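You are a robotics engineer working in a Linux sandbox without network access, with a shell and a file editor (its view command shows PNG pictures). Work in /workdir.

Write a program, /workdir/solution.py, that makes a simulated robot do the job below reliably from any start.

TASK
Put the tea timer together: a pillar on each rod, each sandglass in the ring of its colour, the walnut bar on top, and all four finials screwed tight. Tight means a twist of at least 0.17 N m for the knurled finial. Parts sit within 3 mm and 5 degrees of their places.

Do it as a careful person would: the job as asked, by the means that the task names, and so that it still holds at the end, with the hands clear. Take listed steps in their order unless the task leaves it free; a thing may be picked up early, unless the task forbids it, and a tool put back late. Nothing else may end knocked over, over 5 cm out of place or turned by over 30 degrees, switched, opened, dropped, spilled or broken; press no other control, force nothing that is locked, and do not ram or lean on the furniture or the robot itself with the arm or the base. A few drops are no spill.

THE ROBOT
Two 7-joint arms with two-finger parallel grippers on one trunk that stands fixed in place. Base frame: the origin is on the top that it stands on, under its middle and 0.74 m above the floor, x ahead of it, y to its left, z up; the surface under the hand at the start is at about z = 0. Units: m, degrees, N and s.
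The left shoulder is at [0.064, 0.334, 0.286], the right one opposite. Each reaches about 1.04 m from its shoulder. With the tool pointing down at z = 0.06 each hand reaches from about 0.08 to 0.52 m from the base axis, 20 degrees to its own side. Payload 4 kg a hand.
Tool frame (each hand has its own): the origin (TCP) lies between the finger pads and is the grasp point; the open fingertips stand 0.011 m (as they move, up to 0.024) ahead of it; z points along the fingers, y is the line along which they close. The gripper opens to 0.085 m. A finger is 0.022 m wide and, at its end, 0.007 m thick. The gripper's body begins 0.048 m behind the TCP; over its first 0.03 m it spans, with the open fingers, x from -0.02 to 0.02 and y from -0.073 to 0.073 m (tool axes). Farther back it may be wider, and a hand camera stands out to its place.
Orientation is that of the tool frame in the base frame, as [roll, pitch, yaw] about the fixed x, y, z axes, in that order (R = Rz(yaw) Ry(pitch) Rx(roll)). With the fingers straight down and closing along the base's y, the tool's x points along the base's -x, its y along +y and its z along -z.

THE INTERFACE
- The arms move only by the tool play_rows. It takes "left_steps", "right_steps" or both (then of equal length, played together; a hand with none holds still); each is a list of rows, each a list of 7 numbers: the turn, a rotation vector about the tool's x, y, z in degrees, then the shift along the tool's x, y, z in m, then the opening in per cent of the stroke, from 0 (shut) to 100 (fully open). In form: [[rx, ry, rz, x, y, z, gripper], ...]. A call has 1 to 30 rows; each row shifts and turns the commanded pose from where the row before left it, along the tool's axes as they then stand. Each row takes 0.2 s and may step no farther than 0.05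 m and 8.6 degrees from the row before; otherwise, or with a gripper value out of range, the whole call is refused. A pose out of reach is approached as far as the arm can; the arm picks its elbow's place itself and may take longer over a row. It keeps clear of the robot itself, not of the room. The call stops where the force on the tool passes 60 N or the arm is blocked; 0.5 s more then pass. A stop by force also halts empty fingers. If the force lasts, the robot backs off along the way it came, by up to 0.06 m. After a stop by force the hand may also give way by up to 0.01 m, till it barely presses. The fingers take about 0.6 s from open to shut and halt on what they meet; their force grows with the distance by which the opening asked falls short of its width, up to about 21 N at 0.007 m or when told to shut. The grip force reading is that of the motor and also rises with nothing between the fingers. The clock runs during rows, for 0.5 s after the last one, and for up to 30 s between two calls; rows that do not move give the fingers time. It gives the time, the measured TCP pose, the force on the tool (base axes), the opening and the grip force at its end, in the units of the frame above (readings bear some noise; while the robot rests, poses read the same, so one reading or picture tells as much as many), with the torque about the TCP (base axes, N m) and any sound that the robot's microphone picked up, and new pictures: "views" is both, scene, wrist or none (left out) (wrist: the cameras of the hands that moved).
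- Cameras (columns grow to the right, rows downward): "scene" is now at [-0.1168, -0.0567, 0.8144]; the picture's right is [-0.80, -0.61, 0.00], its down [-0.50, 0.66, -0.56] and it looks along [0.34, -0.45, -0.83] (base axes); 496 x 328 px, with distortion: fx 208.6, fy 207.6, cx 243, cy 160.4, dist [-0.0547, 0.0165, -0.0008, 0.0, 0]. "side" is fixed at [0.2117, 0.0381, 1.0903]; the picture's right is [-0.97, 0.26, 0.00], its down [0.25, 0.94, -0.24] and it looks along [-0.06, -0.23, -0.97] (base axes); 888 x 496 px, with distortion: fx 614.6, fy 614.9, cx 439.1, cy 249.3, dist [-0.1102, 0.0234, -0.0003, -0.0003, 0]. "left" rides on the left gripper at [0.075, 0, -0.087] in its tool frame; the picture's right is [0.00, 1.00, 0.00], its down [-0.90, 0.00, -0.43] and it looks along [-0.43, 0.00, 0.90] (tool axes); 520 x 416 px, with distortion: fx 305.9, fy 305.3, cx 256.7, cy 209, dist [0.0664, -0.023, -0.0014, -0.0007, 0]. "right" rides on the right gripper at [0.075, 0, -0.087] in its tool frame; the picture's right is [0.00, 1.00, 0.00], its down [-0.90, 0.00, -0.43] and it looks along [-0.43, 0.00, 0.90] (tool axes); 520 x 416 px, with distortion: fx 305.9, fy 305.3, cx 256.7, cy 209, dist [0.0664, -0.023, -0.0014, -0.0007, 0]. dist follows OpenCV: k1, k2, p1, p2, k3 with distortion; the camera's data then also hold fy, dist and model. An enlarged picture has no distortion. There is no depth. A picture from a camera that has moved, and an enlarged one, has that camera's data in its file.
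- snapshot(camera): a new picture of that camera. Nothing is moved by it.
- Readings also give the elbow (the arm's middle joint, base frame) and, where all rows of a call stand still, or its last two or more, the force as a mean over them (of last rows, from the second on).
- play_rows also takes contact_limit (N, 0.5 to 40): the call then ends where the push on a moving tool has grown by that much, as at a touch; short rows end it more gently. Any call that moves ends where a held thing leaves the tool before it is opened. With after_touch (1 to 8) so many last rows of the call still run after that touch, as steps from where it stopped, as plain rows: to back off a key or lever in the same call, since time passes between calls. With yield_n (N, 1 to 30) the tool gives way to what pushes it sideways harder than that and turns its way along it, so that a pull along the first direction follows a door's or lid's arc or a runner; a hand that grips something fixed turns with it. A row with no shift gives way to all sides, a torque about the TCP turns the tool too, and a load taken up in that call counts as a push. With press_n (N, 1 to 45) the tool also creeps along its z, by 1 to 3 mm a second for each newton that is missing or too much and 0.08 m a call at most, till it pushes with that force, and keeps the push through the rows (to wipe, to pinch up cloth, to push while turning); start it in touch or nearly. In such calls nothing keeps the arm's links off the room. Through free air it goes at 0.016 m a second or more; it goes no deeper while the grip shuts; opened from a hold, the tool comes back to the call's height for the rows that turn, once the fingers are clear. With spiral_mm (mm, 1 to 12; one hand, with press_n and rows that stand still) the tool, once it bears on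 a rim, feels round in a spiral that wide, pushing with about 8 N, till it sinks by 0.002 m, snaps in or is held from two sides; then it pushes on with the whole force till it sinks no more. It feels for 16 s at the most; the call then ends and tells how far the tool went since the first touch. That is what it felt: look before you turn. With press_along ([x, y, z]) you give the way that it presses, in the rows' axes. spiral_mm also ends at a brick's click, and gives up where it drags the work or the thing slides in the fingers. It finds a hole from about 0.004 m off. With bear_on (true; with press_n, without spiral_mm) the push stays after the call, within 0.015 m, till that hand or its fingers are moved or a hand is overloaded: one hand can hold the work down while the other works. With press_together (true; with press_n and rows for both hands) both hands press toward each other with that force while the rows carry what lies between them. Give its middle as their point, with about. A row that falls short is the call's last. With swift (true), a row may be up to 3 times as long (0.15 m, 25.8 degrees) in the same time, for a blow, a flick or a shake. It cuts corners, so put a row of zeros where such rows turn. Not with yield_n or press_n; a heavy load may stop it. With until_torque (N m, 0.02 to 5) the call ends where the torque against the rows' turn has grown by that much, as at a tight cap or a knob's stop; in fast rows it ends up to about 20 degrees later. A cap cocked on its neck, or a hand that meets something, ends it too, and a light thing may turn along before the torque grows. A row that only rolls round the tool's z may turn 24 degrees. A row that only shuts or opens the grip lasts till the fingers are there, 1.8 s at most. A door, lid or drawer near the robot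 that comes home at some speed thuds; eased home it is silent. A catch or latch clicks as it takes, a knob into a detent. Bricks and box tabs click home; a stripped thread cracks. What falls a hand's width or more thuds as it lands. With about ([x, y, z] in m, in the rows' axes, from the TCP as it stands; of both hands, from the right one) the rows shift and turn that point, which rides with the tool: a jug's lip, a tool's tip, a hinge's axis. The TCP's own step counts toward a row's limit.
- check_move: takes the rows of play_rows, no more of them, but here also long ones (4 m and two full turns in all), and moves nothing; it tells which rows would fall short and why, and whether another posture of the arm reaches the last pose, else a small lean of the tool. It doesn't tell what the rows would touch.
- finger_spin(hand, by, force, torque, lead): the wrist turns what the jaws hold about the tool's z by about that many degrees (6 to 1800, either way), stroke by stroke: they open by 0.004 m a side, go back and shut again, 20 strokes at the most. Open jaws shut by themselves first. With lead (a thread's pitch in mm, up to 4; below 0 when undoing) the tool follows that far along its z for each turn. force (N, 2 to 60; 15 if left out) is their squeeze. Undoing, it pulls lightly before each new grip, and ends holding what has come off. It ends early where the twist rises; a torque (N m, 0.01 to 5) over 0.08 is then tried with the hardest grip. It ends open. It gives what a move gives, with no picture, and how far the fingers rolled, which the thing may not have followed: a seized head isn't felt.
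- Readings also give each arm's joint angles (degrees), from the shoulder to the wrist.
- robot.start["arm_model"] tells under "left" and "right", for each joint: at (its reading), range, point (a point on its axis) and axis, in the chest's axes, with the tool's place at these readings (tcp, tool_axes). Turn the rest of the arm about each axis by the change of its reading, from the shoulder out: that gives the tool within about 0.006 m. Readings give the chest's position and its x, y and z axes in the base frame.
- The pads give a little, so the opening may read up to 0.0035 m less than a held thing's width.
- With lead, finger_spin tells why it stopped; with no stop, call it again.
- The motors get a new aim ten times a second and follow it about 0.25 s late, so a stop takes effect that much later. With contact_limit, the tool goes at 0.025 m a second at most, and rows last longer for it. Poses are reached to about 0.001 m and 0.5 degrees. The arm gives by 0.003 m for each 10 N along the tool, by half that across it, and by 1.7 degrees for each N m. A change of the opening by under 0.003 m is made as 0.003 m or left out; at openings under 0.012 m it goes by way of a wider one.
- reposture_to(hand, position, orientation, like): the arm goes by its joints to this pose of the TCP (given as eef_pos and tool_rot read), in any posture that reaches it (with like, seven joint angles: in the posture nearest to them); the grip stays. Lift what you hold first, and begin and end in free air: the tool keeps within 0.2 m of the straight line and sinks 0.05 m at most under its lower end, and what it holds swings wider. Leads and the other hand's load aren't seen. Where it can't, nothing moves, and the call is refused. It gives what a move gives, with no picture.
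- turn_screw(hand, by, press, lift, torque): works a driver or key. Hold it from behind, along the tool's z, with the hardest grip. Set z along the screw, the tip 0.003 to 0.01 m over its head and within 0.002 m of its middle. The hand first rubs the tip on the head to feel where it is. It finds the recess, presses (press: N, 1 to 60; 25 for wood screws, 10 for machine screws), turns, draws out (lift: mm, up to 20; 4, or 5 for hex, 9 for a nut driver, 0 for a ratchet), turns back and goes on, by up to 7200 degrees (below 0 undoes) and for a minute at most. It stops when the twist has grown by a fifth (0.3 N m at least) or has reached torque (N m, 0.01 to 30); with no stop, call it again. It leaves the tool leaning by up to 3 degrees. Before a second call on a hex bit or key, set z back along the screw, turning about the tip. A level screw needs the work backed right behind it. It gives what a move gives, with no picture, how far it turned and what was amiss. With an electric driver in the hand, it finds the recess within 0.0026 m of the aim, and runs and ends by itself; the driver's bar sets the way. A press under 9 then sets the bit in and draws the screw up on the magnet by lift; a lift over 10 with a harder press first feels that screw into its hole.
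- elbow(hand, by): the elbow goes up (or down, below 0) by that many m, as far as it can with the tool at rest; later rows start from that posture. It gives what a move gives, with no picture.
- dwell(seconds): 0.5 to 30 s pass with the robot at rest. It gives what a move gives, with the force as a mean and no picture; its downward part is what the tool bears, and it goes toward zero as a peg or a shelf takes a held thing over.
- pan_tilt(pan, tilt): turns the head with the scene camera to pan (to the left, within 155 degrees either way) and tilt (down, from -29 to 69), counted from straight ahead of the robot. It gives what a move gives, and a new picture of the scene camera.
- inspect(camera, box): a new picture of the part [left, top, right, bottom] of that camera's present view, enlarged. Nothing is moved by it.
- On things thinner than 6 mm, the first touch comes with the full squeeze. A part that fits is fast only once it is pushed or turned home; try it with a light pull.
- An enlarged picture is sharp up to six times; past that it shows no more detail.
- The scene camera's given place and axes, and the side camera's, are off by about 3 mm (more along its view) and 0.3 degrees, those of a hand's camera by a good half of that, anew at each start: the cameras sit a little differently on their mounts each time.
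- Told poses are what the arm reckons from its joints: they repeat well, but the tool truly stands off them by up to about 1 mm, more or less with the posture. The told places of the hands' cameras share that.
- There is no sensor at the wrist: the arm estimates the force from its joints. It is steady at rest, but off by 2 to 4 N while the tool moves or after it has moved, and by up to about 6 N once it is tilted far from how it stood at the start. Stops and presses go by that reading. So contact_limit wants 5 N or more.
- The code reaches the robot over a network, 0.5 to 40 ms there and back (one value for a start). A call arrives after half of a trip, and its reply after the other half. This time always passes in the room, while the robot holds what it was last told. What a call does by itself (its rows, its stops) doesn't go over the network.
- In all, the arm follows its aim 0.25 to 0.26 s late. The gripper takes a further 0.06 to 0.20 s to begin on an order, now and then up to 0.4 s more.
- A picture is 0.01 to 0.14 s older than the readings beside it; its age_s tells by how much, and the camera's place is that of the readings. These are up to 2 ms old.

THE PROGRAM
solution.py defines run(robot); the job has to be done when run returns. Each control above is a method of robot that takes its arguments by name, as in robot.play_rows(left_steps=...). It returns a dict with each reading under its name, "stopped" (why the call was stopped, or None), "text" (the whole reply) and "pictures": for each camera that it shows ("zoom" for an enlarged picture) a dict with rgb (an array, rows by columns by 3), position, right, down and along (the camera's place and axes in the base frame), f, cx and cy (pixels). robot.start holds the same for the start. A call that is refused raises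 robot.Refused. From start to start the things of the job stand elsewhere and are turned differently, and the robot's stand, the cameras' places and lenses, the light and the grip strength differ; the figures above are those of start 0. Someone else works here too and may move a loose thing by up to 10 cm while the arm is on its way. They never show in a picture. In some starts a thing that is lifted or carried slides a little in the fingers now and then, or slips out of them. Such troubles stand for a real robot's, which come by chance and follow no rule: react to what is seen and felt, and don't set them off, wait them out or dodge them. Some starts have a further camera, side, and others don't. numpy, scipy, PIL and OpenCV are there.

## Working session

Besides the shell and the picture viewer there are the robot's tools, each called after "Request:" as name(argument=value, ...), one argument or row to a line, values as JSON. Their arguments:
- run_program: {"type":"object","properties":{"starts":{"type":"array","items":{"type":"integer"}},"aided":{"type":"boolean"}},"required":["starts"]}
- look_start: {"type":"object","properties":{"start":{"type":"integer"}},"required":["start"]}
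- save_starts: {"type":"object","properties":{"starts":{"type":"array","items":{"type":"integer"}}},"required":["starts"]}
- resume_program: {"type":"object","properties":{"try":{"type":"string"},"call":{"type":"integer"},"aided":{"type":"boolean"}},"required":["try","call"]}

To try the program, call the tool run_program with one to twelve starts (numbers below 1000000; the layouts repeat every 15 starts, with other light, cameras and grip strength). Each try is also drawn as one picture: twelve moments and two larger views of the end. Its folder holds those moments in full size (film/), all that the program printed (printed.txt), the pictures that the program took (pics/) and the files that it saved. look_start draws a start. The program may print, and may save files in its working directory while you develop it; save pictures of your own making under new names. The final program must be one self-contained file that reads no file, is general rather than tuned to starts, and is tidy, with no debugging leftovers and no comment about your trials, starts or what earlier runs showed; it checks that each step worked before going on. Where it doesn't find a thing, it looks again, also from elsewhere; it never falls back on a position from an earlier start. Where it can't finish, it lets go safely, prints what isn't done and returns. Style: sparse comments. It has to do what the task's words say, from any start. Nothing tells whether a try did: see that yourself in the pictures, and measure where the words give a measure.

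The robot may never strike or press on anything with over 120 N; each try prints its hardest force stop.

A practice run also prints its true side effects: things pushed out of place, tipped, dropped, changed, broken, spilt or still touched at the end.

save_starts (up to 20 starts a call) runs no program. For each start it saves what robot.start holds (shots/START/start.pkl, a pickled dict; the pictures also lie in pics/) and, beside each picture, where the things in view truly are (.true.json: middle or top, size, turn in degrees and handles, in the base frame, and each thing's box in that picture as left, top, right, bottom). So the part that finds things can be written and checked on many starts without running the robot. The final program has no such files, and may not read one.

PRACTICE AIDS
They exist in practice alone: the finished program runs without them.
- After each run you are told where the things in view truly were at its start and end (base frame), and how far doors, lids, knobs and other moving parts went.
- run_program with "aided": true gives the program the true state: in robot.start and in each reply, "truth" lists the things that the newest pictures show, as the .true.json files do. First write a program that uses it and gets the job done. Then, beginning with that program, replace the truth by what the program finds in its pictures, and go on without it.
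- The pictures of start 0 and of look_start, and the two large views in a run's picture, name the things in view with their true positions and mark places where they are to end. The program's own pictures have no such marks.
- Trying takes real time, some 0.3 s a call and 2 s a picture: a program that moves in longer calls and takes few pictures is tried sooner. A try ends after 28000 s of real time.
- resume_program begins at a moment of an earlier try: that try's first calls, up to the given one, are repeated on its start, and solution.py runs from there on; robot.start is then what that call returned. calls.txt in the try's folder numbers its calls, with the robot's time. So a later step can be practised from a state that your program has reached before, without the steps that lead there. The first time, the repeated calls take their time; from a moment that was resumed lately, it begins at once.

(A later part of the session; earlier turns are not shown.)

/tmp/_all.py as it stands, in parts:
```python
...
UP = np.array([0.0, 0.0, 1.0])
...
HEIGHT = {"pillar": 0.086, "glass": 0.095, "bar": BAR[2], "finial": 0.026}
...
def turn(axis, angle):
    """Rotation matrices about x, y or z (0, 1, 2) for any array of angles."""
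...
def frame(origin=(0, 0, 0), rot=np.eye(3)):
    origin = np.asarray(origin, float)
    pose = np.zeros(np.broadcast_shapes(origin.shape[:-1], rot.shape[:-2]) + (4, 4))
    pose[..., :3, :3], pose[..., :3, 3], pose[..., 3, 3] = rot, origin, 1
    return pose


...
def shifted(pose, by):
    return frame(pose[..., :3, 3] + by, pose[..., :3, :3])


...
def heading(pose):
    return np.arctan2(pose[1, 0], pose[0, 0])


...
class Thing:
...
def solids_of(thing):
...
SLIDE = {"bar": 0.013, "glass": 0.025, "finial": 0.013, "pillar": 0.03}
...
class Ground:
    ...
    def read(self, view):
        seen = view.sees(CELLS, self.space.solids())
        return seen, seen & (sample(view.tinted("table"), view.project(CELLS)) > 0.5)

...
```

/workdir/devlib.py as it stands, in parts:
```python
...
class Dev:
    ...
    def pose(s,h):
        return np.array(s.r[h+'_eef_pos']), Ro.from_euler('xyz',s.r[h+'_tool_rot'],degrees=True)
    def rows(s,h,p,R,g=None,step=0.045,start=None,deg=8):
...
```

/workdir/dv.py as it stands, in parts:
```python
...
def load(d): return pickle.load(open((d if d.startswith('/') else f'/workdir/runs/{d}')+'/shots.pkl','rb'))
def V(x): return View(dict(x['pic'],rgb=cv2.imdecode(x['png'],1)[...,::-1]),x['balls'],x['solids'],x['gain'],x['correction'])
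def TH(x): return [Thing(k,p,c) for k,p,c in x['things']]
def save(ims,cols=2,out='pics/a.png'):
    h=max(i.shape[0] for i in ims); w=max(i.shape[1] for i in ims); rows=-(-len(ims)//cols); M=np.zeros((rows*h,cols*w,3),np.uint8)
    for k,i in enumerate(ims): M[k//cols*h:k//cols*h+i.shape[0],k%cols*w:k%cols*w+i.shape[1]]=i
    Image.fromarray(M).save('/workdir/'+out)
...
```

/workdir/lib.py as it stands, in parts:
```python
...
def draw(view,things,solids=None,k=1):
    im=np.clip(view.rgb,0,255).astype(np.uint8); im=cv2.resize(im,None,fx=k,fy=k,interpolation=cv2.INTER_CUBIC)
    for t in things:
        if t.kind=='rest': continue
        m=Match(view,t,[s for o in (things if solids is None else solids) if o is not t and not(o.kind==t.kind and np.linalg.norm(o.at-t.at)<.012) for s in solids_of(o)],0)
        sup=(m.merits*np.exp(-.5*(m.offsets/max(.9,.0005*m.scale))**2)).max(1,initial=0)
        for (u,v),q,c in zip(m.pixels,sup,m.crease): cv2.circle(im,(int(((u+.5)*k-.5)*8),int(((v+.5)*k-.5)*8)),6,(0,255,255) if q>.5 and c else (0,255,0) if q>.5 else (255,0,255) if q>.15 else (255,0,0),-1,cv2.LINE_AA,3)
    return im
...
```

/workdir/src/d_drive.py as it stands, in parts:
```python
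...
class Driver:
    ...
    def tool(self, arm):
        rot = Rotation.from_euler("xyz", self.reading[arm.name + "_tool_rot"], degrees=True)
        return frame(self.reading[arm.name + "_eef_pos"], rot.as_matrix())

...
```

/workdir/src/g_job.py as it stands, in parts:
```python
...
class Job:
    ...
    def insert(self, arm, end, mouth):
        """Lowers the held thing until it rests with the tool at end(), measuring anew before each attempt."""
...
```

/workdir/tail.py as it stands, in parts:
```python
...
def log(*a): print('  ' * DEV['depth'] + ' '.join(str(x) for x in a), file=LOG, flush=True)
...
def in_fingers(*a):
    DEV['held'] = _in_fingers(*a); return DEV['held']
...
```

Request:
run_program(
  starts=[62,69,65,66,70,73],
  aided=true,
)

```text
start 62: the program ran to its end; ended at 556 s after 378 calls; force stops 0; side effects: none; picture: runs/028_start62/film.png
truly, at the start (base frame, m): brass pillar middle [0.078, -0.186, 0.055], turned -42.0 degrees; brass pillar middle [0.117, -0.143, 0.055], turned -42.0 degrees; brass pillar middle [0.156, -0.1, 0.055], turned -42.0 degrees; brass pillar middle [0.194, -0.057, 0.055], turned -42.0 degrees; green sandglass middle [0.129, 0.037, 0.048], turned -17.0 degrees; yellow sandglass middle [-0.009, -0.278, 0.048], turned -16.0 degrees; red sandglass middle [0.067, -0.062, 0.048], turned -56.0 degrees; walnut top bar middle [0.48, -0.426, 0.021], turned -62.0 degrees; knurled finial middle [0.297, -0.477, 0.013], turned -77.0 degrees; knurled finial middle [0.458, -0.562, 0.013], turned -45.0 degrees; knurled finial middle [0.331, -0.539, 0.013], turned -20.0 degrees; knurled finial middle [0.262, -0.518, 0.013], turned -46.0 degrees; bar rest middle [0.48, -0.426, 0.007],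 turned -62.0 degrees; marble timer base middle [0.251, -0.308, 0.067], turned -45.0 degrees
truly, at the end (base frame, m): brass pillar middle [0.188, -0.244, 0.067], turned -102.0 degrees; brass pillar middle [0.23, -0.286, 0.067], turned -42.0 degrees; brass pillar middle [0.272, -0.329, 0.067], turned -110.0 degrees; brass pillar middle [0.315, -0.372, 0.067], turned -133.0 degrees; green sandglass middle [0.209, -0.266, 0.065], turned -10.0 degrees; yellow sandglass middle [0.251, -0.307, 0.065], turned 141.0 degrees; red sandglass middle [0.294, -0.35, 0.065], turned 176.0 degrees; walnut top bar middle [0.251, -0.307, 0.116], turned -45.0 degrees; knurled finial middle [0.23, -0.286, 0.141], turned -39.0 degrees; knurled finial middle [0.315, -0.371, 0.141], turned -7.0 degrees; knurled finial middle [0.272, -0.329, 0.141], turned -4.0 degrees; knurled finial middle [0.187, -0.244, 0.141], turned 29.0 degrees; marble timer base middle [0.251, -0.308, 0.067], turned -45.0 degrees; pillar holder middle [0.136, -0.122, 0.016], turned -42.0 degrees; bar rest middle [0.48, -0.426, 0.007], turned -62.0 degrees
The tea timer is put together.
calls 378 cpu 79

start 69: the program ran to its end; ended at 702 s after 434 calls; force stops 0; side effects: none; picture: runs/028_start69/film.png
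truly, at the start (base frame, m): brass pillar middle [0.06, 0.16, 0.055], turned -94.0 degrees; brass pillar middle [0.118, 0.155, 0.055], turned -94.0 degrees; brass pillar middle [0.176, 0.151, 0.055], turned -94.0 degrees; brass pillar middle [0.234, 0.146, 0.055], turned -94.0 degrees; green sandglass middle [0.308, 0.173, 0.048], turned -63.0 degrees; yellow sandglass middle [0.035, 0.248, 0.048], turned -118.0 degrees; red sandglass middle [0.194, 0.269, 0.048], turned -64.0 degrees; walnut top bar middle [0.292, -0.303, 0.021], turned -88.0 degrees; knurled finial middle [0.065, -0.189, 0.013], turned -88.0 degrees; knurled finial middle [0.02, -0.259, 0.013], turned -101.0 degrees; knurled finial middle [0.124, -0.265, 0.013], turned -54.0 degrees; knurled finial middle [0.068, -0.254, 0.013], turned -76.0 degrees; teak slat middle [0.335, 0.555, 0.021], turned -90.0 degrees; teak slat middle [0.26, 0.555, 0.021], turned -90.0 degrees; slat rest middle [0.26, 0.555, 0.007], turned -90.0 degrees; bar rest middle [0.292, -0.303, 0.007], turned -88.0 degrees
truly, at the end (base frame, m): brass pillar middle [0.16, -0.184, 0.067], turned 128.0 degrees; brass pillar middle [0.161, -0.065, 0.067], turned -90.0 degrees; brass pillar middle [0.16, -0.005, 0.067], turned -80.0 degrees; brass pillar middle [0.16, -0.125, 0.067], turned -125.0 degrees; green sandglass middle [0.16, -0.036, 0.065], turned -116.0 degrees; yellow sandglass middle [0.16, -0.094, 0.065], turned 76.0 degrees; red sandglass middle [0.16, -0.155, 0.065], turned -5.0 degrees; walnut top bar middle [0.16, -0.095, 0.116], turned -90.0 degrees; knurled finial middle [0.16, -0.065, 0.141], turned 70.0 degrees; knurled finial middle [0.16, -0.005, 0.141], turned 148.0 degrees; knurled finial middle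 [0.16, -0.125, 0.141], turned -76.0 degrees; knurled finial middle [0.16, -0.185, 0.141], turned 172.0 degrees; marble timer base middle [0.16, -0.095, 0.067], turned -90.0 degrees; bar rest middle [0.292, -0.303, 0.007], turned -88.0 degrees; pillar holder middle [0.147, 0.153, 0.016], turned -95.0 degrees
The tea timer is put together.
calls 434 cpu 152 
49:gauge pillar True [-0.4  0.2  2.8] [-0.  0.  0.]; 68:Trouble the pillar slipped out of the fingers; 255:gauge red sandglass True [-2.3 -1.   1.1] [ 1. -1. -0.]; 282:gauge yellow sandglass False [0. 0. 0.] [0. 0. 0.]

start 65: the program ran to its end; ended at 704 s after 423 calls; force stops 0; side effects: none; picture: runs/028_start65/film.png
truly, at the start (base frame, m): brass pillar middle [0.136, -0.146, 0.055], turned -48.0 degrees; brass pillar middle [0.179, -0.108, 0.055], turned -48.0 degrees; brass pillar middle [0.222, -0.069, 0.055], turned -48.0 degrees; brass pillar middle [0.265, -0.03, 0.055], turned -48.0 degrees; green sandglass middle [0.043, -0.142, 0.048], turned -55.0 degrees; yellow sandglass middle [0.084, -0.219, 0.048], turned -61.0 degrees; red sandglass middle [0.093, -0.071, 0.048], turned -17.0 degrees; walnut top bar middle [0.524, -0.337, 0.021], turned -62.0 degrees; knurled finial middle [0.325, -0.543, 0.013], turned -53.0 degrees; knurled finial middle [0.396, -0.577, 0.013], turned -16.0 degrees; knurled finial middle [0.347, -0.467, 0.013], turned -9.0 degrees; knurled finial middle [0.441, -0.456, 0.013], turned -29.0 degrees; bar rest middle [0.524, -0.337, 0.007], turned -62.0 degrees; pillar holder middle [0.2, -0.088, 0.016], turned -48.0 degrees; marble timer base middle [0.251, -0.308, 0.067], turned -45.0 degrees
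truly, at the end (base frame, m): brass pillar middle [0.23, -0.286, 0.067], turned -41.0 degrees; brass pillar middle [0.272, -0.328, 0.067], turned -108.0 degrees; brass pillar middle [0.188, -0.245, 0.067], turned 27.0 degrees; brass pillar middle [0.315, -0.371, 0.067], turned -78.0 degrees; green sandglass middle [0.208, -0.266, 0.065], turned 27.0 degrees; yellow sandglass middle [0.251, -0.308, 0.065], turned 14.0 degrees; red sandglass middle [0.294, -0.35, 0.065], turned -145.0 degrees; walnut top bar middle [0.251, -0.308, 0.116], turned -45.0 degrees; knurled finial middle [0.23, -0.287, 0.141], turned 6.0 degrees; knurled finial middle [0.315, -0.371, 0.141], turned 66.0 degrees; knurled finial middle [0.188, -0.244, 0.141], turned 43.0 degrees; knurled finial middle [0.272, -0.329, 0.141], turned -14.0 degrees; marble timer base middle [0.251, -0.308, 0.067], turned -45.0 degrees; pillar holder middle [0.2, -0.088, 0.016], turned -48.0 degrees; copper pipe middle [-0.152, 0.025, 0.108], turned -45.0 degrees; pipe holder middle [-0.152, 0.025, 0.023], turned -45.0 degrees
The tea timer is put together.
calls 423 cpu 128 
13:moved finial [ 0.442 -0.45   0.   ] [-0.05  -0.131 -0.   ]; 319:Trouble the fingers did not close on the finial

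start 66: the program ran to its end; ended at 655 s after 452 calls; force stops 0; side effects: none; picture: runs/028_start66/film.png
truly, at the start (base frame, m): brass pillar middle [0.083, -0.186, 0.055], turned -41.0 degrees; brass pillar middle [0.121, -0.143, 0.055], turned -41.0 degrees; brass pillar middle [0.16, -0.099, 0.055], turned -41.0 degrees; brass pillar middle [0.198, -0.056, 0.055], turned -41.0 degrees; green sandglass middle [0.101, -0.027, 0.048], turned -38.0 degrees; yellow sandglass middle [-0.094, -0.178, 0.048], turned -79.0 degrees; red sandglass middle [0.033, -0.084, 0.048], turned -18.0 degrees; walnut top bar middle [0.525, -0.371, 0.021], turned -55.0 degrees; knurled finial middle [0.281, -0.563, 0.013], turned -80.0 degrees; knurled finial middle [0.245, -0.524, 0.013], turned -54.0 degrees; knurled finial middle [0.275, -0.467, 0.013], turned -76.0 degrees; knurled finial middle [0.406, -0.435, 0.013], turned -77.0 degrees; pillar holder middle [0.141, -0.121, 0.016], turned -41.0 degrees; bar rest middle [0.525, -0.371, 0.007], turned -55.0 degrees; marble timer base middle [0.251, -0.308, 0.067], turned -45.0 degrees
truly, at the end (base frame, m): brass pillar middle [0.187, -0.244, 0.067], turned -94.0 degrees; brass pillar middle [0.23, -0.286, 0.067], turned -35.0 degrees; brass pillar middle [0.272, -0.329, 0.067], turned -109.0 degrees; brass pillar middle [0.315, -0.371, 0.067], turned -94.0 degrees; green sandglass middle [0.208, -0.265, 0.065], turned -60.0 degrees; yellow sandglass middle [0.252, -0.308, 0.065], turned -12.0 degrees; red sandglass middle [0.293, -0.35, 0.065], turned -176.0 degrees; walnut top bar middle [0.252, -0.307, 0.116], turned -45.0 degrees; knurled finial middle [0.23, -0.286, 0.141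], turned -20.0 degrees; knurled finial middle [0.315, -0.371, 0.141], turned -24.0 degrees; knurled finial middle [0.188, -0.244, 0.141], turned -8.0 degrees; knurled finial middle [0.272, -0.329, 0.141], turned -93.0 degrees; marble timer base middle [0.251, -0.307, 0.067], turned -45.0 degrees; pillar holder middle [0.141, -0.121, 0.016], turned -42.0 degrees; bar rest middle [0.525, -0.371, 0.007], turned -55.0 degrees; copper pipe middle [-0.152, 0.025, 0.108], turned -45.0 degrees
The tea timer is put together.
calls 452 cpu 91 
208:gauge yellow sandglass True [-1.2 -0.7  2.5] [1. 0. 0.]; 215:gauge yellow sandglass True [-22.8   0.4  -5.7] [ -0. -13.  -0.]; 220:Trouble the left hand met something on its way; 233:moved yellow sandglass [ 0.3  -0.22  0.  ] [-0.005 -0.02  -0.   ]; 262:gauge yellow sandglass True [-3.8  0.2  0.8] [ 0. -2.  0.]; 270:gauge yellow sandglass True [3.6 0.3 0.6] [-0.  2. -0.]

start 70: the program ran to its end; ended at 621 s after 413 calls; force stops 0; side effects: none; picture: runs/028_start70/film.png
truly, at the start (base frame, m): brass pillar middle [0.107, -0.181, 0.055], turned -42.0 degrees; brass pillar middle [0.146, -0.138, 0.055], turned -42.0 degrees; brass pillar middle [0.186, -0.095, 0.055], turned -42.0 degrees; brass pillar middle [0.225, -0.052, 0.055], turned -42.0 degrees; green sandglass middle [0.114, -0.019, 0.048], turned -38.0 degrees; yellow sandglass middle [-0.084, -0.209, 0.048], turned -23.0 degrees; red sandglass middle [0.079, -0.077, 0.048], turned -33.0 degrees; walnut top bar middle [0.543, -0.436, 0.021], turned -37.0 degrees; knurled finial middle [0.259, -0.529, 0.013], turned -40.0 degrees; knurled finial middle [0.315, -0.459, 0.013], turned -59.0 degrees; knurled finial middle [0.4, -0.483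, 0.013], turned -59.0 degrees; knurled finial middle [0.372, -0.445, 0.013], turned -18.0 degrees; bar rest middle [0.543, -0.436, 0.007], turned -37.0 degrees; marble timer base middle [0.251, -0.308, 0.067], turned -45.0 degrees
truly, at the end (base frame, m): brass pillar middle [0.188, -0.244, 0.067], turned -78.0 degrees; brass pillar middle [0.273, -0.329, 0.067], turned -108.0 degrees; brass pillar middle [0.23, -0.286, 0.067], turned -42.0 degrees; green sandglass middle [0.209, -0.266, 0.065], turned -60.0 degrees; yellow sandglass middle [0.25, -0.308, 0.065], turned 77.0 degrees; red sandglass middle [0.294, -0.35, 0.065], turned -161.0 degrees; walnut top bar middle [0.251, -0.309, 0.116], turned -45.0 degrees; knurled finial middle [0.187, -0.244, 0.141], turned 28.0 degrees; knurled finial middle [0.23, -0.286, 0.141], turned -13.0 degrees; knurled finial middle [0.272, -0.329, 0.141], turned -39.0 degrees; knurled finial middle [0.315, -0.371, 0.141], turned 27.0 degrees; marble timer base middle [0.251, -0.308, 0.067], turned -45.0 degrees; pillar holder middle [0.166, -0.116, 0.016], turned -42.0 degrees; copper pipe middle [-0.152, 0.025, 0.108], turned -45.0 degrees; pipe holder middle [-0.152, 0.025, 0.023], turned -45.0 degrees; blue filter middle [-0.219, 0.078, 0.017], turned -45.0 degrees
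The tea timer is put together.
calls 413 cpu 107 
216:gauge yellow sandglass True [-1.3  0.6  2.1] [-0.  0. -0.]; 224:gauge yellow sandglass True [-2.4 -0.4 -1. ] [ 0. -1.  0.]; 227:gauge yellow sandglass True [-20.6  -0.1  -7.1] [  0. -13.   0.]; 230:gauge yellow sandglass True [ 5.8 -0.  -2.1] [-0.  1. -0.]; 234:jam yellow sandglass 5.1; 235:spiral; 238:jam yellow sandglass 5.9; 312:Trouble the finial slipped out of the fingers

start 73: the program ran to its end; ended at 583 s after 384 calls; force stops 0; side effects: none; picture: runs/028_start73/film.png
truly, at the start (base frame, m): brass pillar middle [0.049, 0.179, 0.055], turned -93.0 degrees; brass pillar middle [0.107, 0.176, 0.055], turned -93.0 degrees; brass pillar middle [0.165, 0.173, 0.055], turned -93.0 degrees; brass pillar middle [0.223, 0.171, 0.055], turned -93.0 degrees; green sandglass middle [0.221, 0.288, 0.048], turned -86.0 degrees; yellow sandglass middle [0.147, 0.255, 0.048], turned -53.0 degrees; red sandglass middle [0.209, 0.353, 0.048], turned -77.0 degrees; walnut top bar middle [0.192, -0.272, 0.021], turned -87.0 degrees; knurled finial middle [-0.013, -0.166, 0.013], turned -71.0 degrees; knurled finial middle [0.067, -0.24, 0.013], turned -113.0 degrees; knurled finial middle [-0.014, -0.101, 0.013], turned -97.0 degrees; knurled finial middle [0.115, -0.259, 0.013], turned -96.0 degrees; teak slat middle [0.335, 0.655, 0.021], turned -90.0 degrees; teak slat middle [0.26, 0.655, 0.021], turned -90.0 degrees; slat rest middle [0.26, 0.655, 0.007], turned -90.0 degrees; dark drilled slat middle [0.185, 0.655, 0.021], turned -90.0 degrees
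truly, at the end (base frame, m): brass pillar middle [0.161, -0.086, 0.067], turned 117.0 degrees; brass pillar middle [0.16, 0.095, 0.067], turned -63.0 degrees; brass pillar middle [0.161, 0.035, 0.067], turned -78.0 degrees; brass pillar middle [0.16, -0.026, 0.067], turned -93.0 degrees; green sandglass middle [0.16, 0.065, 0.065], turned -109.0 degrees; yellow sandglass middle [0.16, 0.004, 0.065], turned 67.0 degrees; red sandglass middle [0.161, -0.055, 0.065], turned -170.0 degrees; walnut top bar middle [0.16, 0.004, 0.116], turned -90.0 degrees; knurled finial middle [0.161, -0.086, 0.141], turned 4.0 degrees; knurled finial middle [0.16, -0.026, 0.141], turned 119.0 degrees; knurled finial middle [0.16, 0.094, 0.141], turned -89.0 degrees; knurled finial middle [0.16, 0.034, 0.141], turned 159.0 degrees; marble timer base middle [0.16, 0.004, 0.067], turned -90.0 degrees; pillar holder middle [0.136, 0.174, 0.016], turned -93.0 degrees; bar rest middle [0.192, -0.272, 0.007], turned -87.0 degrees
The tea timer is put together.
calls 384 cpu 99 
167:gauge green sandglass True [-2.5  0.1 -0. ] [-0. -2.  0.]; 344:moved finial [ 0.115 -0.261  0.   ] [ 0.024 -0.055  0.   ]
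```

```bash
cd /workdir && grep -h -B1 "^ *gauge.*sandglass" runs/028_start{66,70,69}/log.txt | grep -v '^--' | paste - - | sed 's/  */ /g; s/sandglass//; s/true \[[^]]*\]//; s/yaw [-0-9.]*//' | cut -c1-190 | grep -E "yellow|red"| head -70; cat /tmp/det_new.txt | tr '\n' ';'; echo; cat /tmp/det_old.txt | tr '\n' ';'
```

```text
 view58 call 208 left	 gauge yellow  True sc 0.66/0.94 foot [-31.5 -0.7 89.7] d [-1.2 -0.7 2.5] rot [0.6 0.1 0.3]  tilt 1  err [ 1.1 0.4 -2.6]
 view60 call 215 left	 gauge yellow  True sc 0.56/0.87 foot [-54.2 -0.4 84.1] d [-22.8 0.4 -5.7] rot [ -0.2 -13.4 -0.2]  tilt 0  err [-8.6 10.2 -6.1]
 view62 call 219 left	 gauge yellow  True sc 0.66/0.87 foot [-54.7 0. 84.7] d [-0.4 0.4 0.6] rot [-0.3 0. -0.2]  tilt 13  err [ -8.4 7.4 -10.4]
 view63 call 225 left	 gauge yellow  True sc 0.44/0.87 foot [-53.9 -0.2 83.9] d [ 0.8 -0.2 -0.8] rot [0.1 0.1 0. ]  tilt 13  err [ 1.8 10.9 -9.4]
 view64 call 227 left	 gauge yellow  True sc 0.45/0.87 foot [-52.5 -0.3 82.4] d [ 1.4 -0.1 -1.6] rot [-0.1 -0. -0.1]  tilt 13  err [ 2.7 10.3 -7.3]
 view65 call 230 left	 gauge yellow  True sc 0.51/0.90 foot [-52.7 0.1 82.3] d [-0.2 0.4 -0. ] rot [-0.2 0.1 -0.1]  tilt 13  err [ 2.8 10.8 -7. ]
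 view75 call 262 left	 gauge yellow  True sc 0.51/0.88 foot [-19. 0.2 92.5] d [-3.8 0.2 0.8] rot [ 0.2 -2.1 0. ]  tilt 0  err [-0.7 2.2 -1.1]
 view77 call 267 left	 gauge yellow  True sc 0.43/0.86 foot [-19.2 -0.5 92.1] d [-0.3 -0.6 -0.3] rot [ 0.4 -0.1 0.1]  tilt 2  err [-1.8 2.6 -1.3]
 view79 call 270 left	 gauge yellow  True sc 0.46/0.65 foot [-15.7 -0.2 92.7] d [3.6 0.3 0.6] rot [-0.1 2.4 -0. ]  tilt 2  err [-0.7 0.1 -1.6]
 view80 call 275 left	 gauge yellow  True sc 0.47/0.48 foot [-16.1 -0. 93.1] d [-0.4 0.2 0.3] rot [0.1 0.2 0. ]  tilt 1  err [-1.6 0.7 -1.7]
 view85 call 294 left	 gauge red  True sc 0.79/0.82 foot [30.4 0.2 86.8] d [ 0.6 0.2 -0.6] rot [-0.3 0.2 0.1]  tilt 0  err [-0.1 0.3 0.7]
 view87 call 303 left	 gauge red  True sc 0.71/0.80 foot [29.8 0.4 86.7] d [-0.6 0.2 -0.2] rot [ 0. 0.1 -0. ]  tilt 0  err [ 1. -0.3 -0.3]
 view89 call 306 left	 gauge red  True sc 0.46/0.39 foot [30.3 0.7 87.4] d [0.5 0.3 0.8] rot [-0.1 -0.1 0. ]  tilt 0  err [ 0.9 0.3 -0.4]
 view90 call 310 left	 gauge red  True sc 0.41/0.26 foot [29.7 0.9 87.1] d [-0.6 0.2 -0.3] rot [ 0.1 -0.5 -0. ]  tilt 0  err [0.9 0.8 0.2]
 view60 call 188 right	 gauge red  True sc 0.75/0.82 foot [16.5 -0.1 93.1] d [ 1. -0.1 1.2] rot [ 0. 0.6 -0. ]  tilt 0  err [-0.4 -0.8 -0.5]
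 view62 call 193 right	 gauge red  True sc 0.84/0.88 foot [16.5 0.3 93. ] d [-0. 0.4 -0.1] rot [-0.1 0.1 0. ]  tilt 0  err [-0.5 -0.1 0.3]
 view64 call 196 right	 gauge red  True sc 0.71/0.56 foot [16.9 0.8 92.3] d [ 0.4 0.4 -0.6] rot [-0.1 0.2 0. ]  tilt 0  err [-0.8 -0. 0.2]
 view65 call 199 right	 gauge red  True sc 0.70/0.46 foot [17. 0.8 92.7] d [ 0.1 -0. 0.3] rot [-0.1 0.2 0. ]  tilt 0  err [0. 0. 0.2]
 view69 call 216 left	 gauge yellow  True sc 0.65/0.86 foot [-31. 0.6 89.7] d [-1.3 0.6 2.1] rot [-0.2 0.1 -0.1]  tilt 0  err [ 0.3 -1.1 -1.5]
 view71 call 224 left	 gauge yellow  True sc 0.55/0.86 foot [-33.4 0.2 88.7] d [-2.4 -0.4 -1. ] rot [ 0.3 -1.3 0.1]  tilt 0  err [-0.1 0.3 -1.8]
 view73 call 227 left	 gauge yellow  True sc 0.61/0.79 foot [-54. 0.1 81.6] d [-20.6 -0.1 -7.1] rot [ 0.1 -12.8 0. ]  tilt 1  err [-7.2 9.1 -4.4]
 view75 call 230 left	 gauge yellow  True sc 0.63/0.87 foot [-48.1 0.1 79.5] d [ 5.8 -0. -2.1] rot [-0.1 0.9 -0.1]  tilt 5  err [-0.4 1. -0.1]
 view76 call 234 left	 gauge yellow  True sc 0.72/0.91 foot [-47.8 -0.1 79.5] d [ 0.3 -0.2 -0. ] rot [0.1 0.2 0.1]  tilt 3  err [-0.8 0.1 -0.4]
 view77 call 238 left	 gauge yellow  True sc 0.71/0.89 foot [-46.4 0.2 77.5] d [ 1.4 0.4 -1.9] rot [-0. 0. -0.]  tilt 0  err [ 1.4 -2.2 0.5]
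 view79 call 241 left	 gauge yellow  True sc 0.73/0.92 foot [-45.8 0.3 77.9] d [0.5 0.1 0.3] rot [-0. 0. -0.]  tilt 0  err [ 1.3 -2.6 0.2]
 view80 call 246 left	 gauge yellow  True sc 0.71/0.86 foot [-45.9 -0.3 77.7] d [-0.1 -0.6 -0.2] rot [0.2 0.1 0.1]  tilt 0  err [ 0.9 -1.9 0.7]
 view74 call 241 right	 gauge red  True sc 0.76/0.82 foot [15.8 -0.1 91.2] d [ 0.4 -0.1 -0.1] rot [-0.2 0.1 0. ]  tilt 0  err [-0.2 -0.3 0.2]
 view76 call 246 right	 gauge red  True sc 0.76/0.82 foot [15.9 -0.4 90.7] d [ 0.1 -0.3 -0.5] rot [ 0.2 0. -0. ]  tilt 0  err [ 0.4 -0.9 -0.4]
 view78 call 249 right	 gauge red  True sc 0.60/0.50 foot [15.8 -0.3 91. ] d [-0.2 0.1 0.2] rot [-0.1 -0.1 0. ]  tilt 0  err [-0.3 -0. -0.1]
 view79 call 255 right	 gauge red  True sc 0.49/0.41 foot [13.4 -1.3 92.1] d [-2.3 -1. 1.1] rot [ 0.6 -1.4 -0.1]  tilt 0  err [-0.8 -2.2 -0.3]
 view83 call 268 right	 gauge yellow  True sc 0.68/0.80 foot [30.3 -0.8 87.5] d [ 0.1 -0.8 0.3] rot [ 0.4 0.4 -0.1]  tilt 1  err [-0.2 0.4 -0.6]
 view85 call 273 right	 gauge yellow  True sc 0.71/0.80 foot [29.8 -1.1 87.1] d [-0.5 -0.3 -0.4] rot [ 0.1 -0.2 -0. ]  tilt 1  err [-0.1 -0.2 -0. ]
 view87 call 276 right	 gauge yellow  True sc 0.45/0.32 foot [29.8 -1.1 86.8] d [-0.1 0. -0.3] rot [-0. 0. 0.]  tilt 0  err [ 0.1 -0.2 0. ]
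 view88 call 282 right	 gauge yellow  False sc 0.31/0.17 foot [29.8 -1.1 86.8] d [0. 0. 0.] rot [0. 0. 0.]  tilt 0  err [-0.6 -0.6 0.5]
0 [] [np.float64(0.63), np.float64(0.8)];1 [('glass', 'green')] [np.float64(0.54), np.float64(0.76)];2 [] [np.float64(0.7), np.float64(0.73)];3 [] [np.float64(0.67), np.float64(0.56)];4 [('finial', '')] [np.float64(0.72), np.float64(0.74)];5 [] [np.float64(0.52), np.float64(0.65)];6 [] [np.float64(0.78), np.float64(0.73)];7 [] [np.float64(0.62), np.float64(0.77)];8 [('glass', 'yellow'), ('finial', '')] [np.float64(0.9), np.float64(0.5)];9 [('finial', '')] [np.float64(0.67), np.float64(0.72)];10 [] [np.float64(0.61), np.float64(0.69)];11 [] [np.float64(0.66), np.float64(0.67)];12 [] [np.float64(0.73), np.float64(0.67)];13 [('finial', '')] [np.float64(0.59), np.float64(0.69)];14 [] [np.float64(0.46), np.float64(0.69)];
0 [] [np.float64(0.66), np.float64(0.8)];1 [('glass', 'green')] [np.float64(0.54), np.float64(0.76)];2 [] [np.float64(0.71), np.float64(0.73)];3 [] [np.float64(0.67), np.float64(0.58)];4 [('finial', '')] [np.float64(0.71), np.float64(0.74)];5 [] [np.float64(0.54), np.float64(0.66)];6 [] [np.float64(0.78), np.float64(0.72)];7 [] [np.float64(0.62), np.float64(0.77)];8 [('finial', '')] [np.float64(0.68), np.float64(0.51)];9 [('finial', '')] [np.float64(0.67), np.float64(0.72)];10 [] [np.float64(0.62), np.float64(0.69)];11 [] [np.float64(0.66), np.float64(0.68)];12 [] [np.float64(0.72), np.float64(0.67)];13 [('finial', '')] [np.float64(0.6), np.float64(0.67)];14 [] [np.float64(0.47), np.float64(0.68)];
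```

```bash
cd /workdir && cat > t42.py <<'E'
from dv import *
ims=[]
for a in sys.argv[1:]:
    run,i=a.split(':'); S=load(run); i=int(i); x=S[i]; cam=x['camera']
    k,c,g=S[i+1]['held'].get(cam,x['held'][cam]); tool=x['tools'][cam]; v=V(x); t=Thing(k,tool@g,c)
    ims.append(draw(v,[t],[u for u in TH(x) if not(u.kind==k and u.colour==c and np.linalg.norm(u.middle-t.middle)<.04)]))
save(ims,3)
E
python3 t42.py 028_start66:{58,60,75} 028_start70:{69,71,73}
```

```text
(no output)
```

View /workdir/pics/a.png

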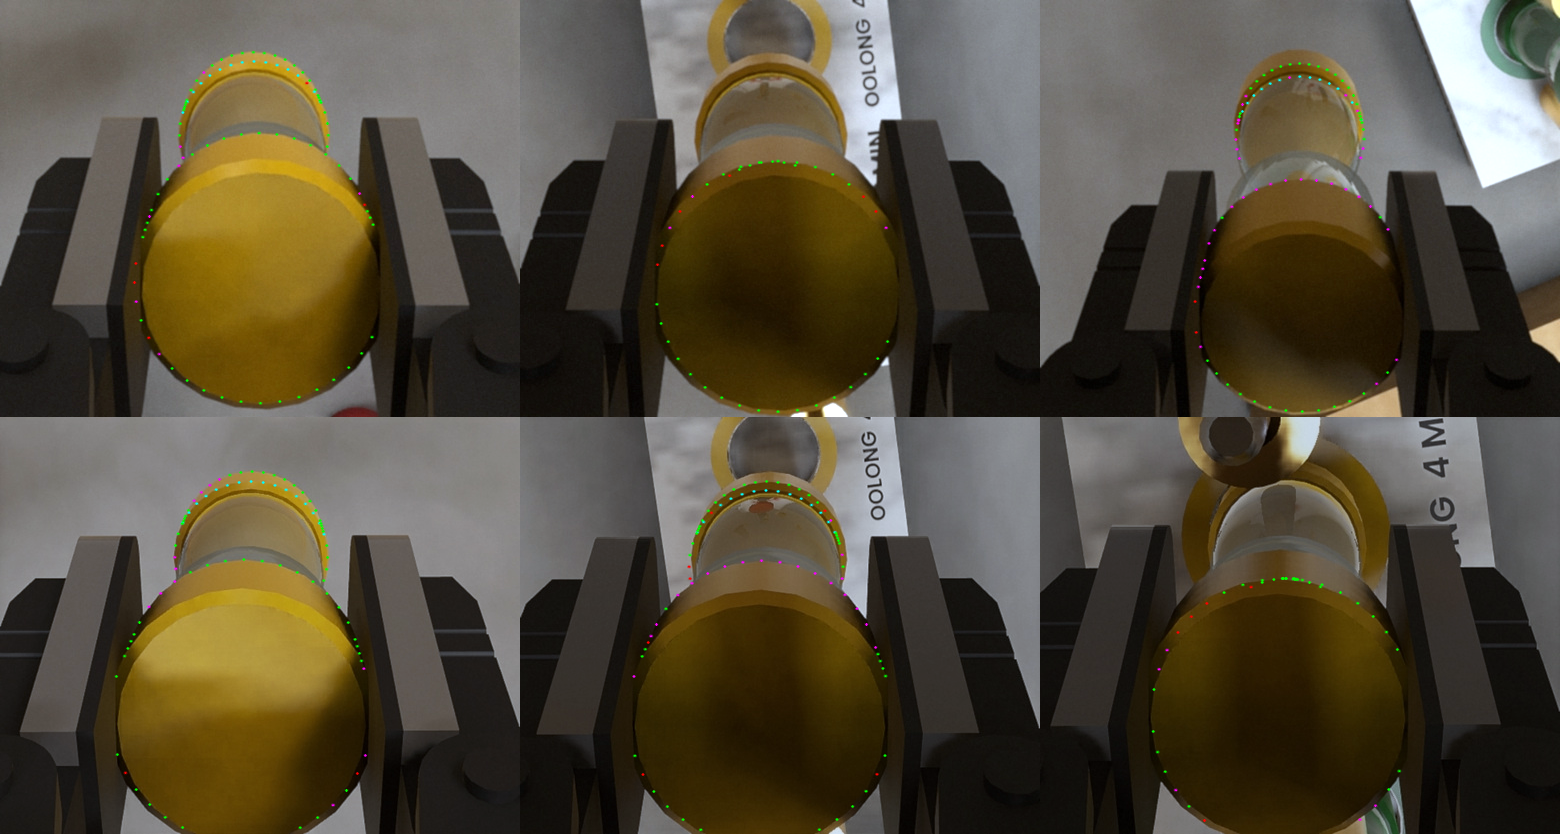

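```bash
cd /workdir && cat > /tmp/h.py <<'E'
import sys; sys.path.insert(0,'/workdir')
from dv import *
for run,i,pts in [('028_start66',58,[(260,148),(260,165),(260,230),(252,58)]),('028_start66',60,[(255,148),(255,168),(255,230),(250,62)]),('028_start66',75,[(260,200),(260,228),(260,280),(257,56)]),('028_start70',71,[(250,160),(250,182),(250,230),(248,62)])]:
    v=V(load(run)[i]); o=[]
    for x,y in pts:
        r,g,b=np.log(v.rgb[y-2:y+3,x-2:x+3].mean((0,1))+4); o.append((round(np.degrees(np.arctan2(g-b,r-g))),round(float(np.hypot(r-g,g-b)),2)))
    print(run,i,o)
E
python3 /tmp/h.py
cat > t44.py <<'E'
"""in_fingers on recorded gauge views vs truth: t44.py kind[:colour] step runs..."""
from dv import *
kind,_,col=sys.argv[1].partition(':'); rng=np.random.default_rng(1); rows=[]; n=0
exec(open('/tmp/patch.py').read()) if len(sys.argv)>4 else None
for d in sorted(glob.glob(f'runs/{sys.argv[3]}_*')):
  for i,x in enumerate(load(d[5:])):
    cam=x['camera']; h=x['held'].get(cam)
    if not h or h[0]!=kind or 'dist' in x['pic'] or col not in('',h[1]): continue
    n+=1
    if n%int(sys.argv[2]): continue
    tool=x['tools'][cam]; t=Thing(kind,tool@h[2],h[1]); v=V(x)
    T=[u for u in x['truth'] or [] if {'glass':'sandglass','bar':'top bar','pillar':'brass pillar'}.get(kind,kind) in u['name']]
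    T=min(T,key=lambda u:np.linalg.norm(t.middle-u['centre']),default=None)
    if not T or T['tilt']>1 or np.linalg.norm(t.middle-T['centre'])>.03: continue
    sol=[s for u in TH(x) if np.linalg.norm(u.middle-t.middle)>.012 or u.kind!=kind for s in solids_of(u)]
    off=(np.array(T['centre'])-t.middle); off-=tool[:3,1]*(off@tool[:3,1])
    t0=replace(t,pose=frame(t.middle+off-HEIGHT[kind]/2*UP,turn(2,heading(t.pose))))
    out=[]
    for drop in (0,rng.uniform(0.1,1)**2*SLIDE[kind]*.9):
        f=in_fingers(v,replace(t0,pose=shifted(t0.pose,drop*UP)),tool,sol); R=turn(2,np.arctan2(tool[1,1],tool[0,1])+np.pi/2)
        out.append(np.r_[(f.at-t0.at)@R*1e3,np.degrees((f.pose[:3,2]@R)[0]),f.score,f.seen])
    rows.append(out)
    if np.abs(np.array(out)[:,:4]).max()>2.3: print(d[5:],i,x['tag'],h[1],round(drop*1e3),*np.round(out,2))
a=np.array(rows); print(kind,len(a),'bad',(np.abs(a[...,:4]).max(-1)>2.3).sum(0),'med',np.median(a[:,0],0).round(2),'sd',a[:,0].std(0).round(2),'min',a[:,0,4:].min(0).round(2))
E
export OMP_NUM_THREADS=1 OPENBLAS_NUM_THREADS=1; python3 t44.py glass 1 028
```

```text
028_start66 58 [(76, 1.06), (82, 1.62), (81, 1.37), (75, 0.81)]
028_start66 60 [(60, 0.44), (78, 1.8), (78, 1.8), (70, 0.81)]
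028_start66 75 [(68, 0.78), (78, 1.82), (78, 1.79), (65, 0.58)]
028_start70 71 [(63, 0.49), (77, 1.66), (80, 2.19), (69, 0.67)]
028_start65 59 put red 5 [ 3.1   0.18  1.16 -0.31  0.74  0.88] [ 3.1   0.18  1.16 -0.31  0.74  0.88]
028_start65 61 insert red 2 [ 2.49 -0.24  1.13 -0.36  0.64  0.57] [ 2.4  -0.25  0.93 -0.51  0.65  0.56]
028_start65 62 insert red 3 [-1.33  0.23  0.29  2.07  0.6   0.46] [ 7.41 -0.64  1.63 -2.9   0.61  0.46]
028_start66 54 insert green 3 [-0.64 -0.33 -0.61  0.01  0.56  0.42] [-2.82 -0.26 -0.43  1.52  0.52  0.45]
028_start66 58 take yellow 1 [-1.4   0.81 -2.56  0.27  0.66  0.94] [-1.4   0.81 -2.56  0.27  0.66  0.94]
028_start66 60 put yellow 21 [-3.1  -0.28 -1.83  1.46  0.51  0.9 ] [-0.94  0.11 14.34  0.33  0.61  0.71]
028_start66 75 take yellow 7 [-4.02 -0.18 -1.03  2.14  0.53  0.88] [-1.34  0.17  9.5  -0.7   0.54  0.64]
028_start69 79 insert red 3 [-0.6   0.12  0.06 -0.22  0.54  0.38] [-3.83 -0.09 -0.27  1.7   0.5   0.38]
028_start69 88 insert yellow 14 [ 0.33 -0.19  0.51 -0.67  0.35  0.17] [ 0.64  0.02 14.34 -0.51  0.31  0.14]
028_start70 56 insert green 15 [-1.16  0.56 -0.28  1.57  0.56  0.39] [ 5.38 -0.25  0.39 -2.46  0.56  0.4 ]
028_start70 71 put yellow 17 [-22.79   0.06   0.67  13.88   0.63   0.79] [-18.56  -0.03  17.41  13.79   0.69   0.66]
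028_start70 73 insert yellow 18 [-21.76   0.15  -1.15  12.71   0.59   0.79] [-16.15   0.13  23.03  12.55   0.66   0.64]
028_start70 77 insert yellow 6 [ 3.49  0.39  0.5  -0.93  0.65  0.89] [ 3.64  0.6   0.5  -1.02  0.65  0.91]
028_start70 79 insert yellow 3 [ 3.12  0.03  0.29 -0.3   0.75  0.92] [ 3.36  0.83  0.26 -0.46  0.75  0.92]
028_start70 80 insert yellow 0 [ 2.42  0.48  0.83 -0.37  0.74  0.86] [ 2.42  0.48  0.83 -0.37  0.74  0.86]
028_start73 53 insert green 3 [-0.7   0.25 -0.57 -0.07  0.52  0.38] [-2.37  0.16  1.91  2.08  0.39  0.48]
glass 74 bad [10 16] med [-0.24  0.    0.07 -0.15  0.67  0.79] sd [3.78 0.41 0.7  2.23 0.11 0.21] min [0.35 0.17]
```

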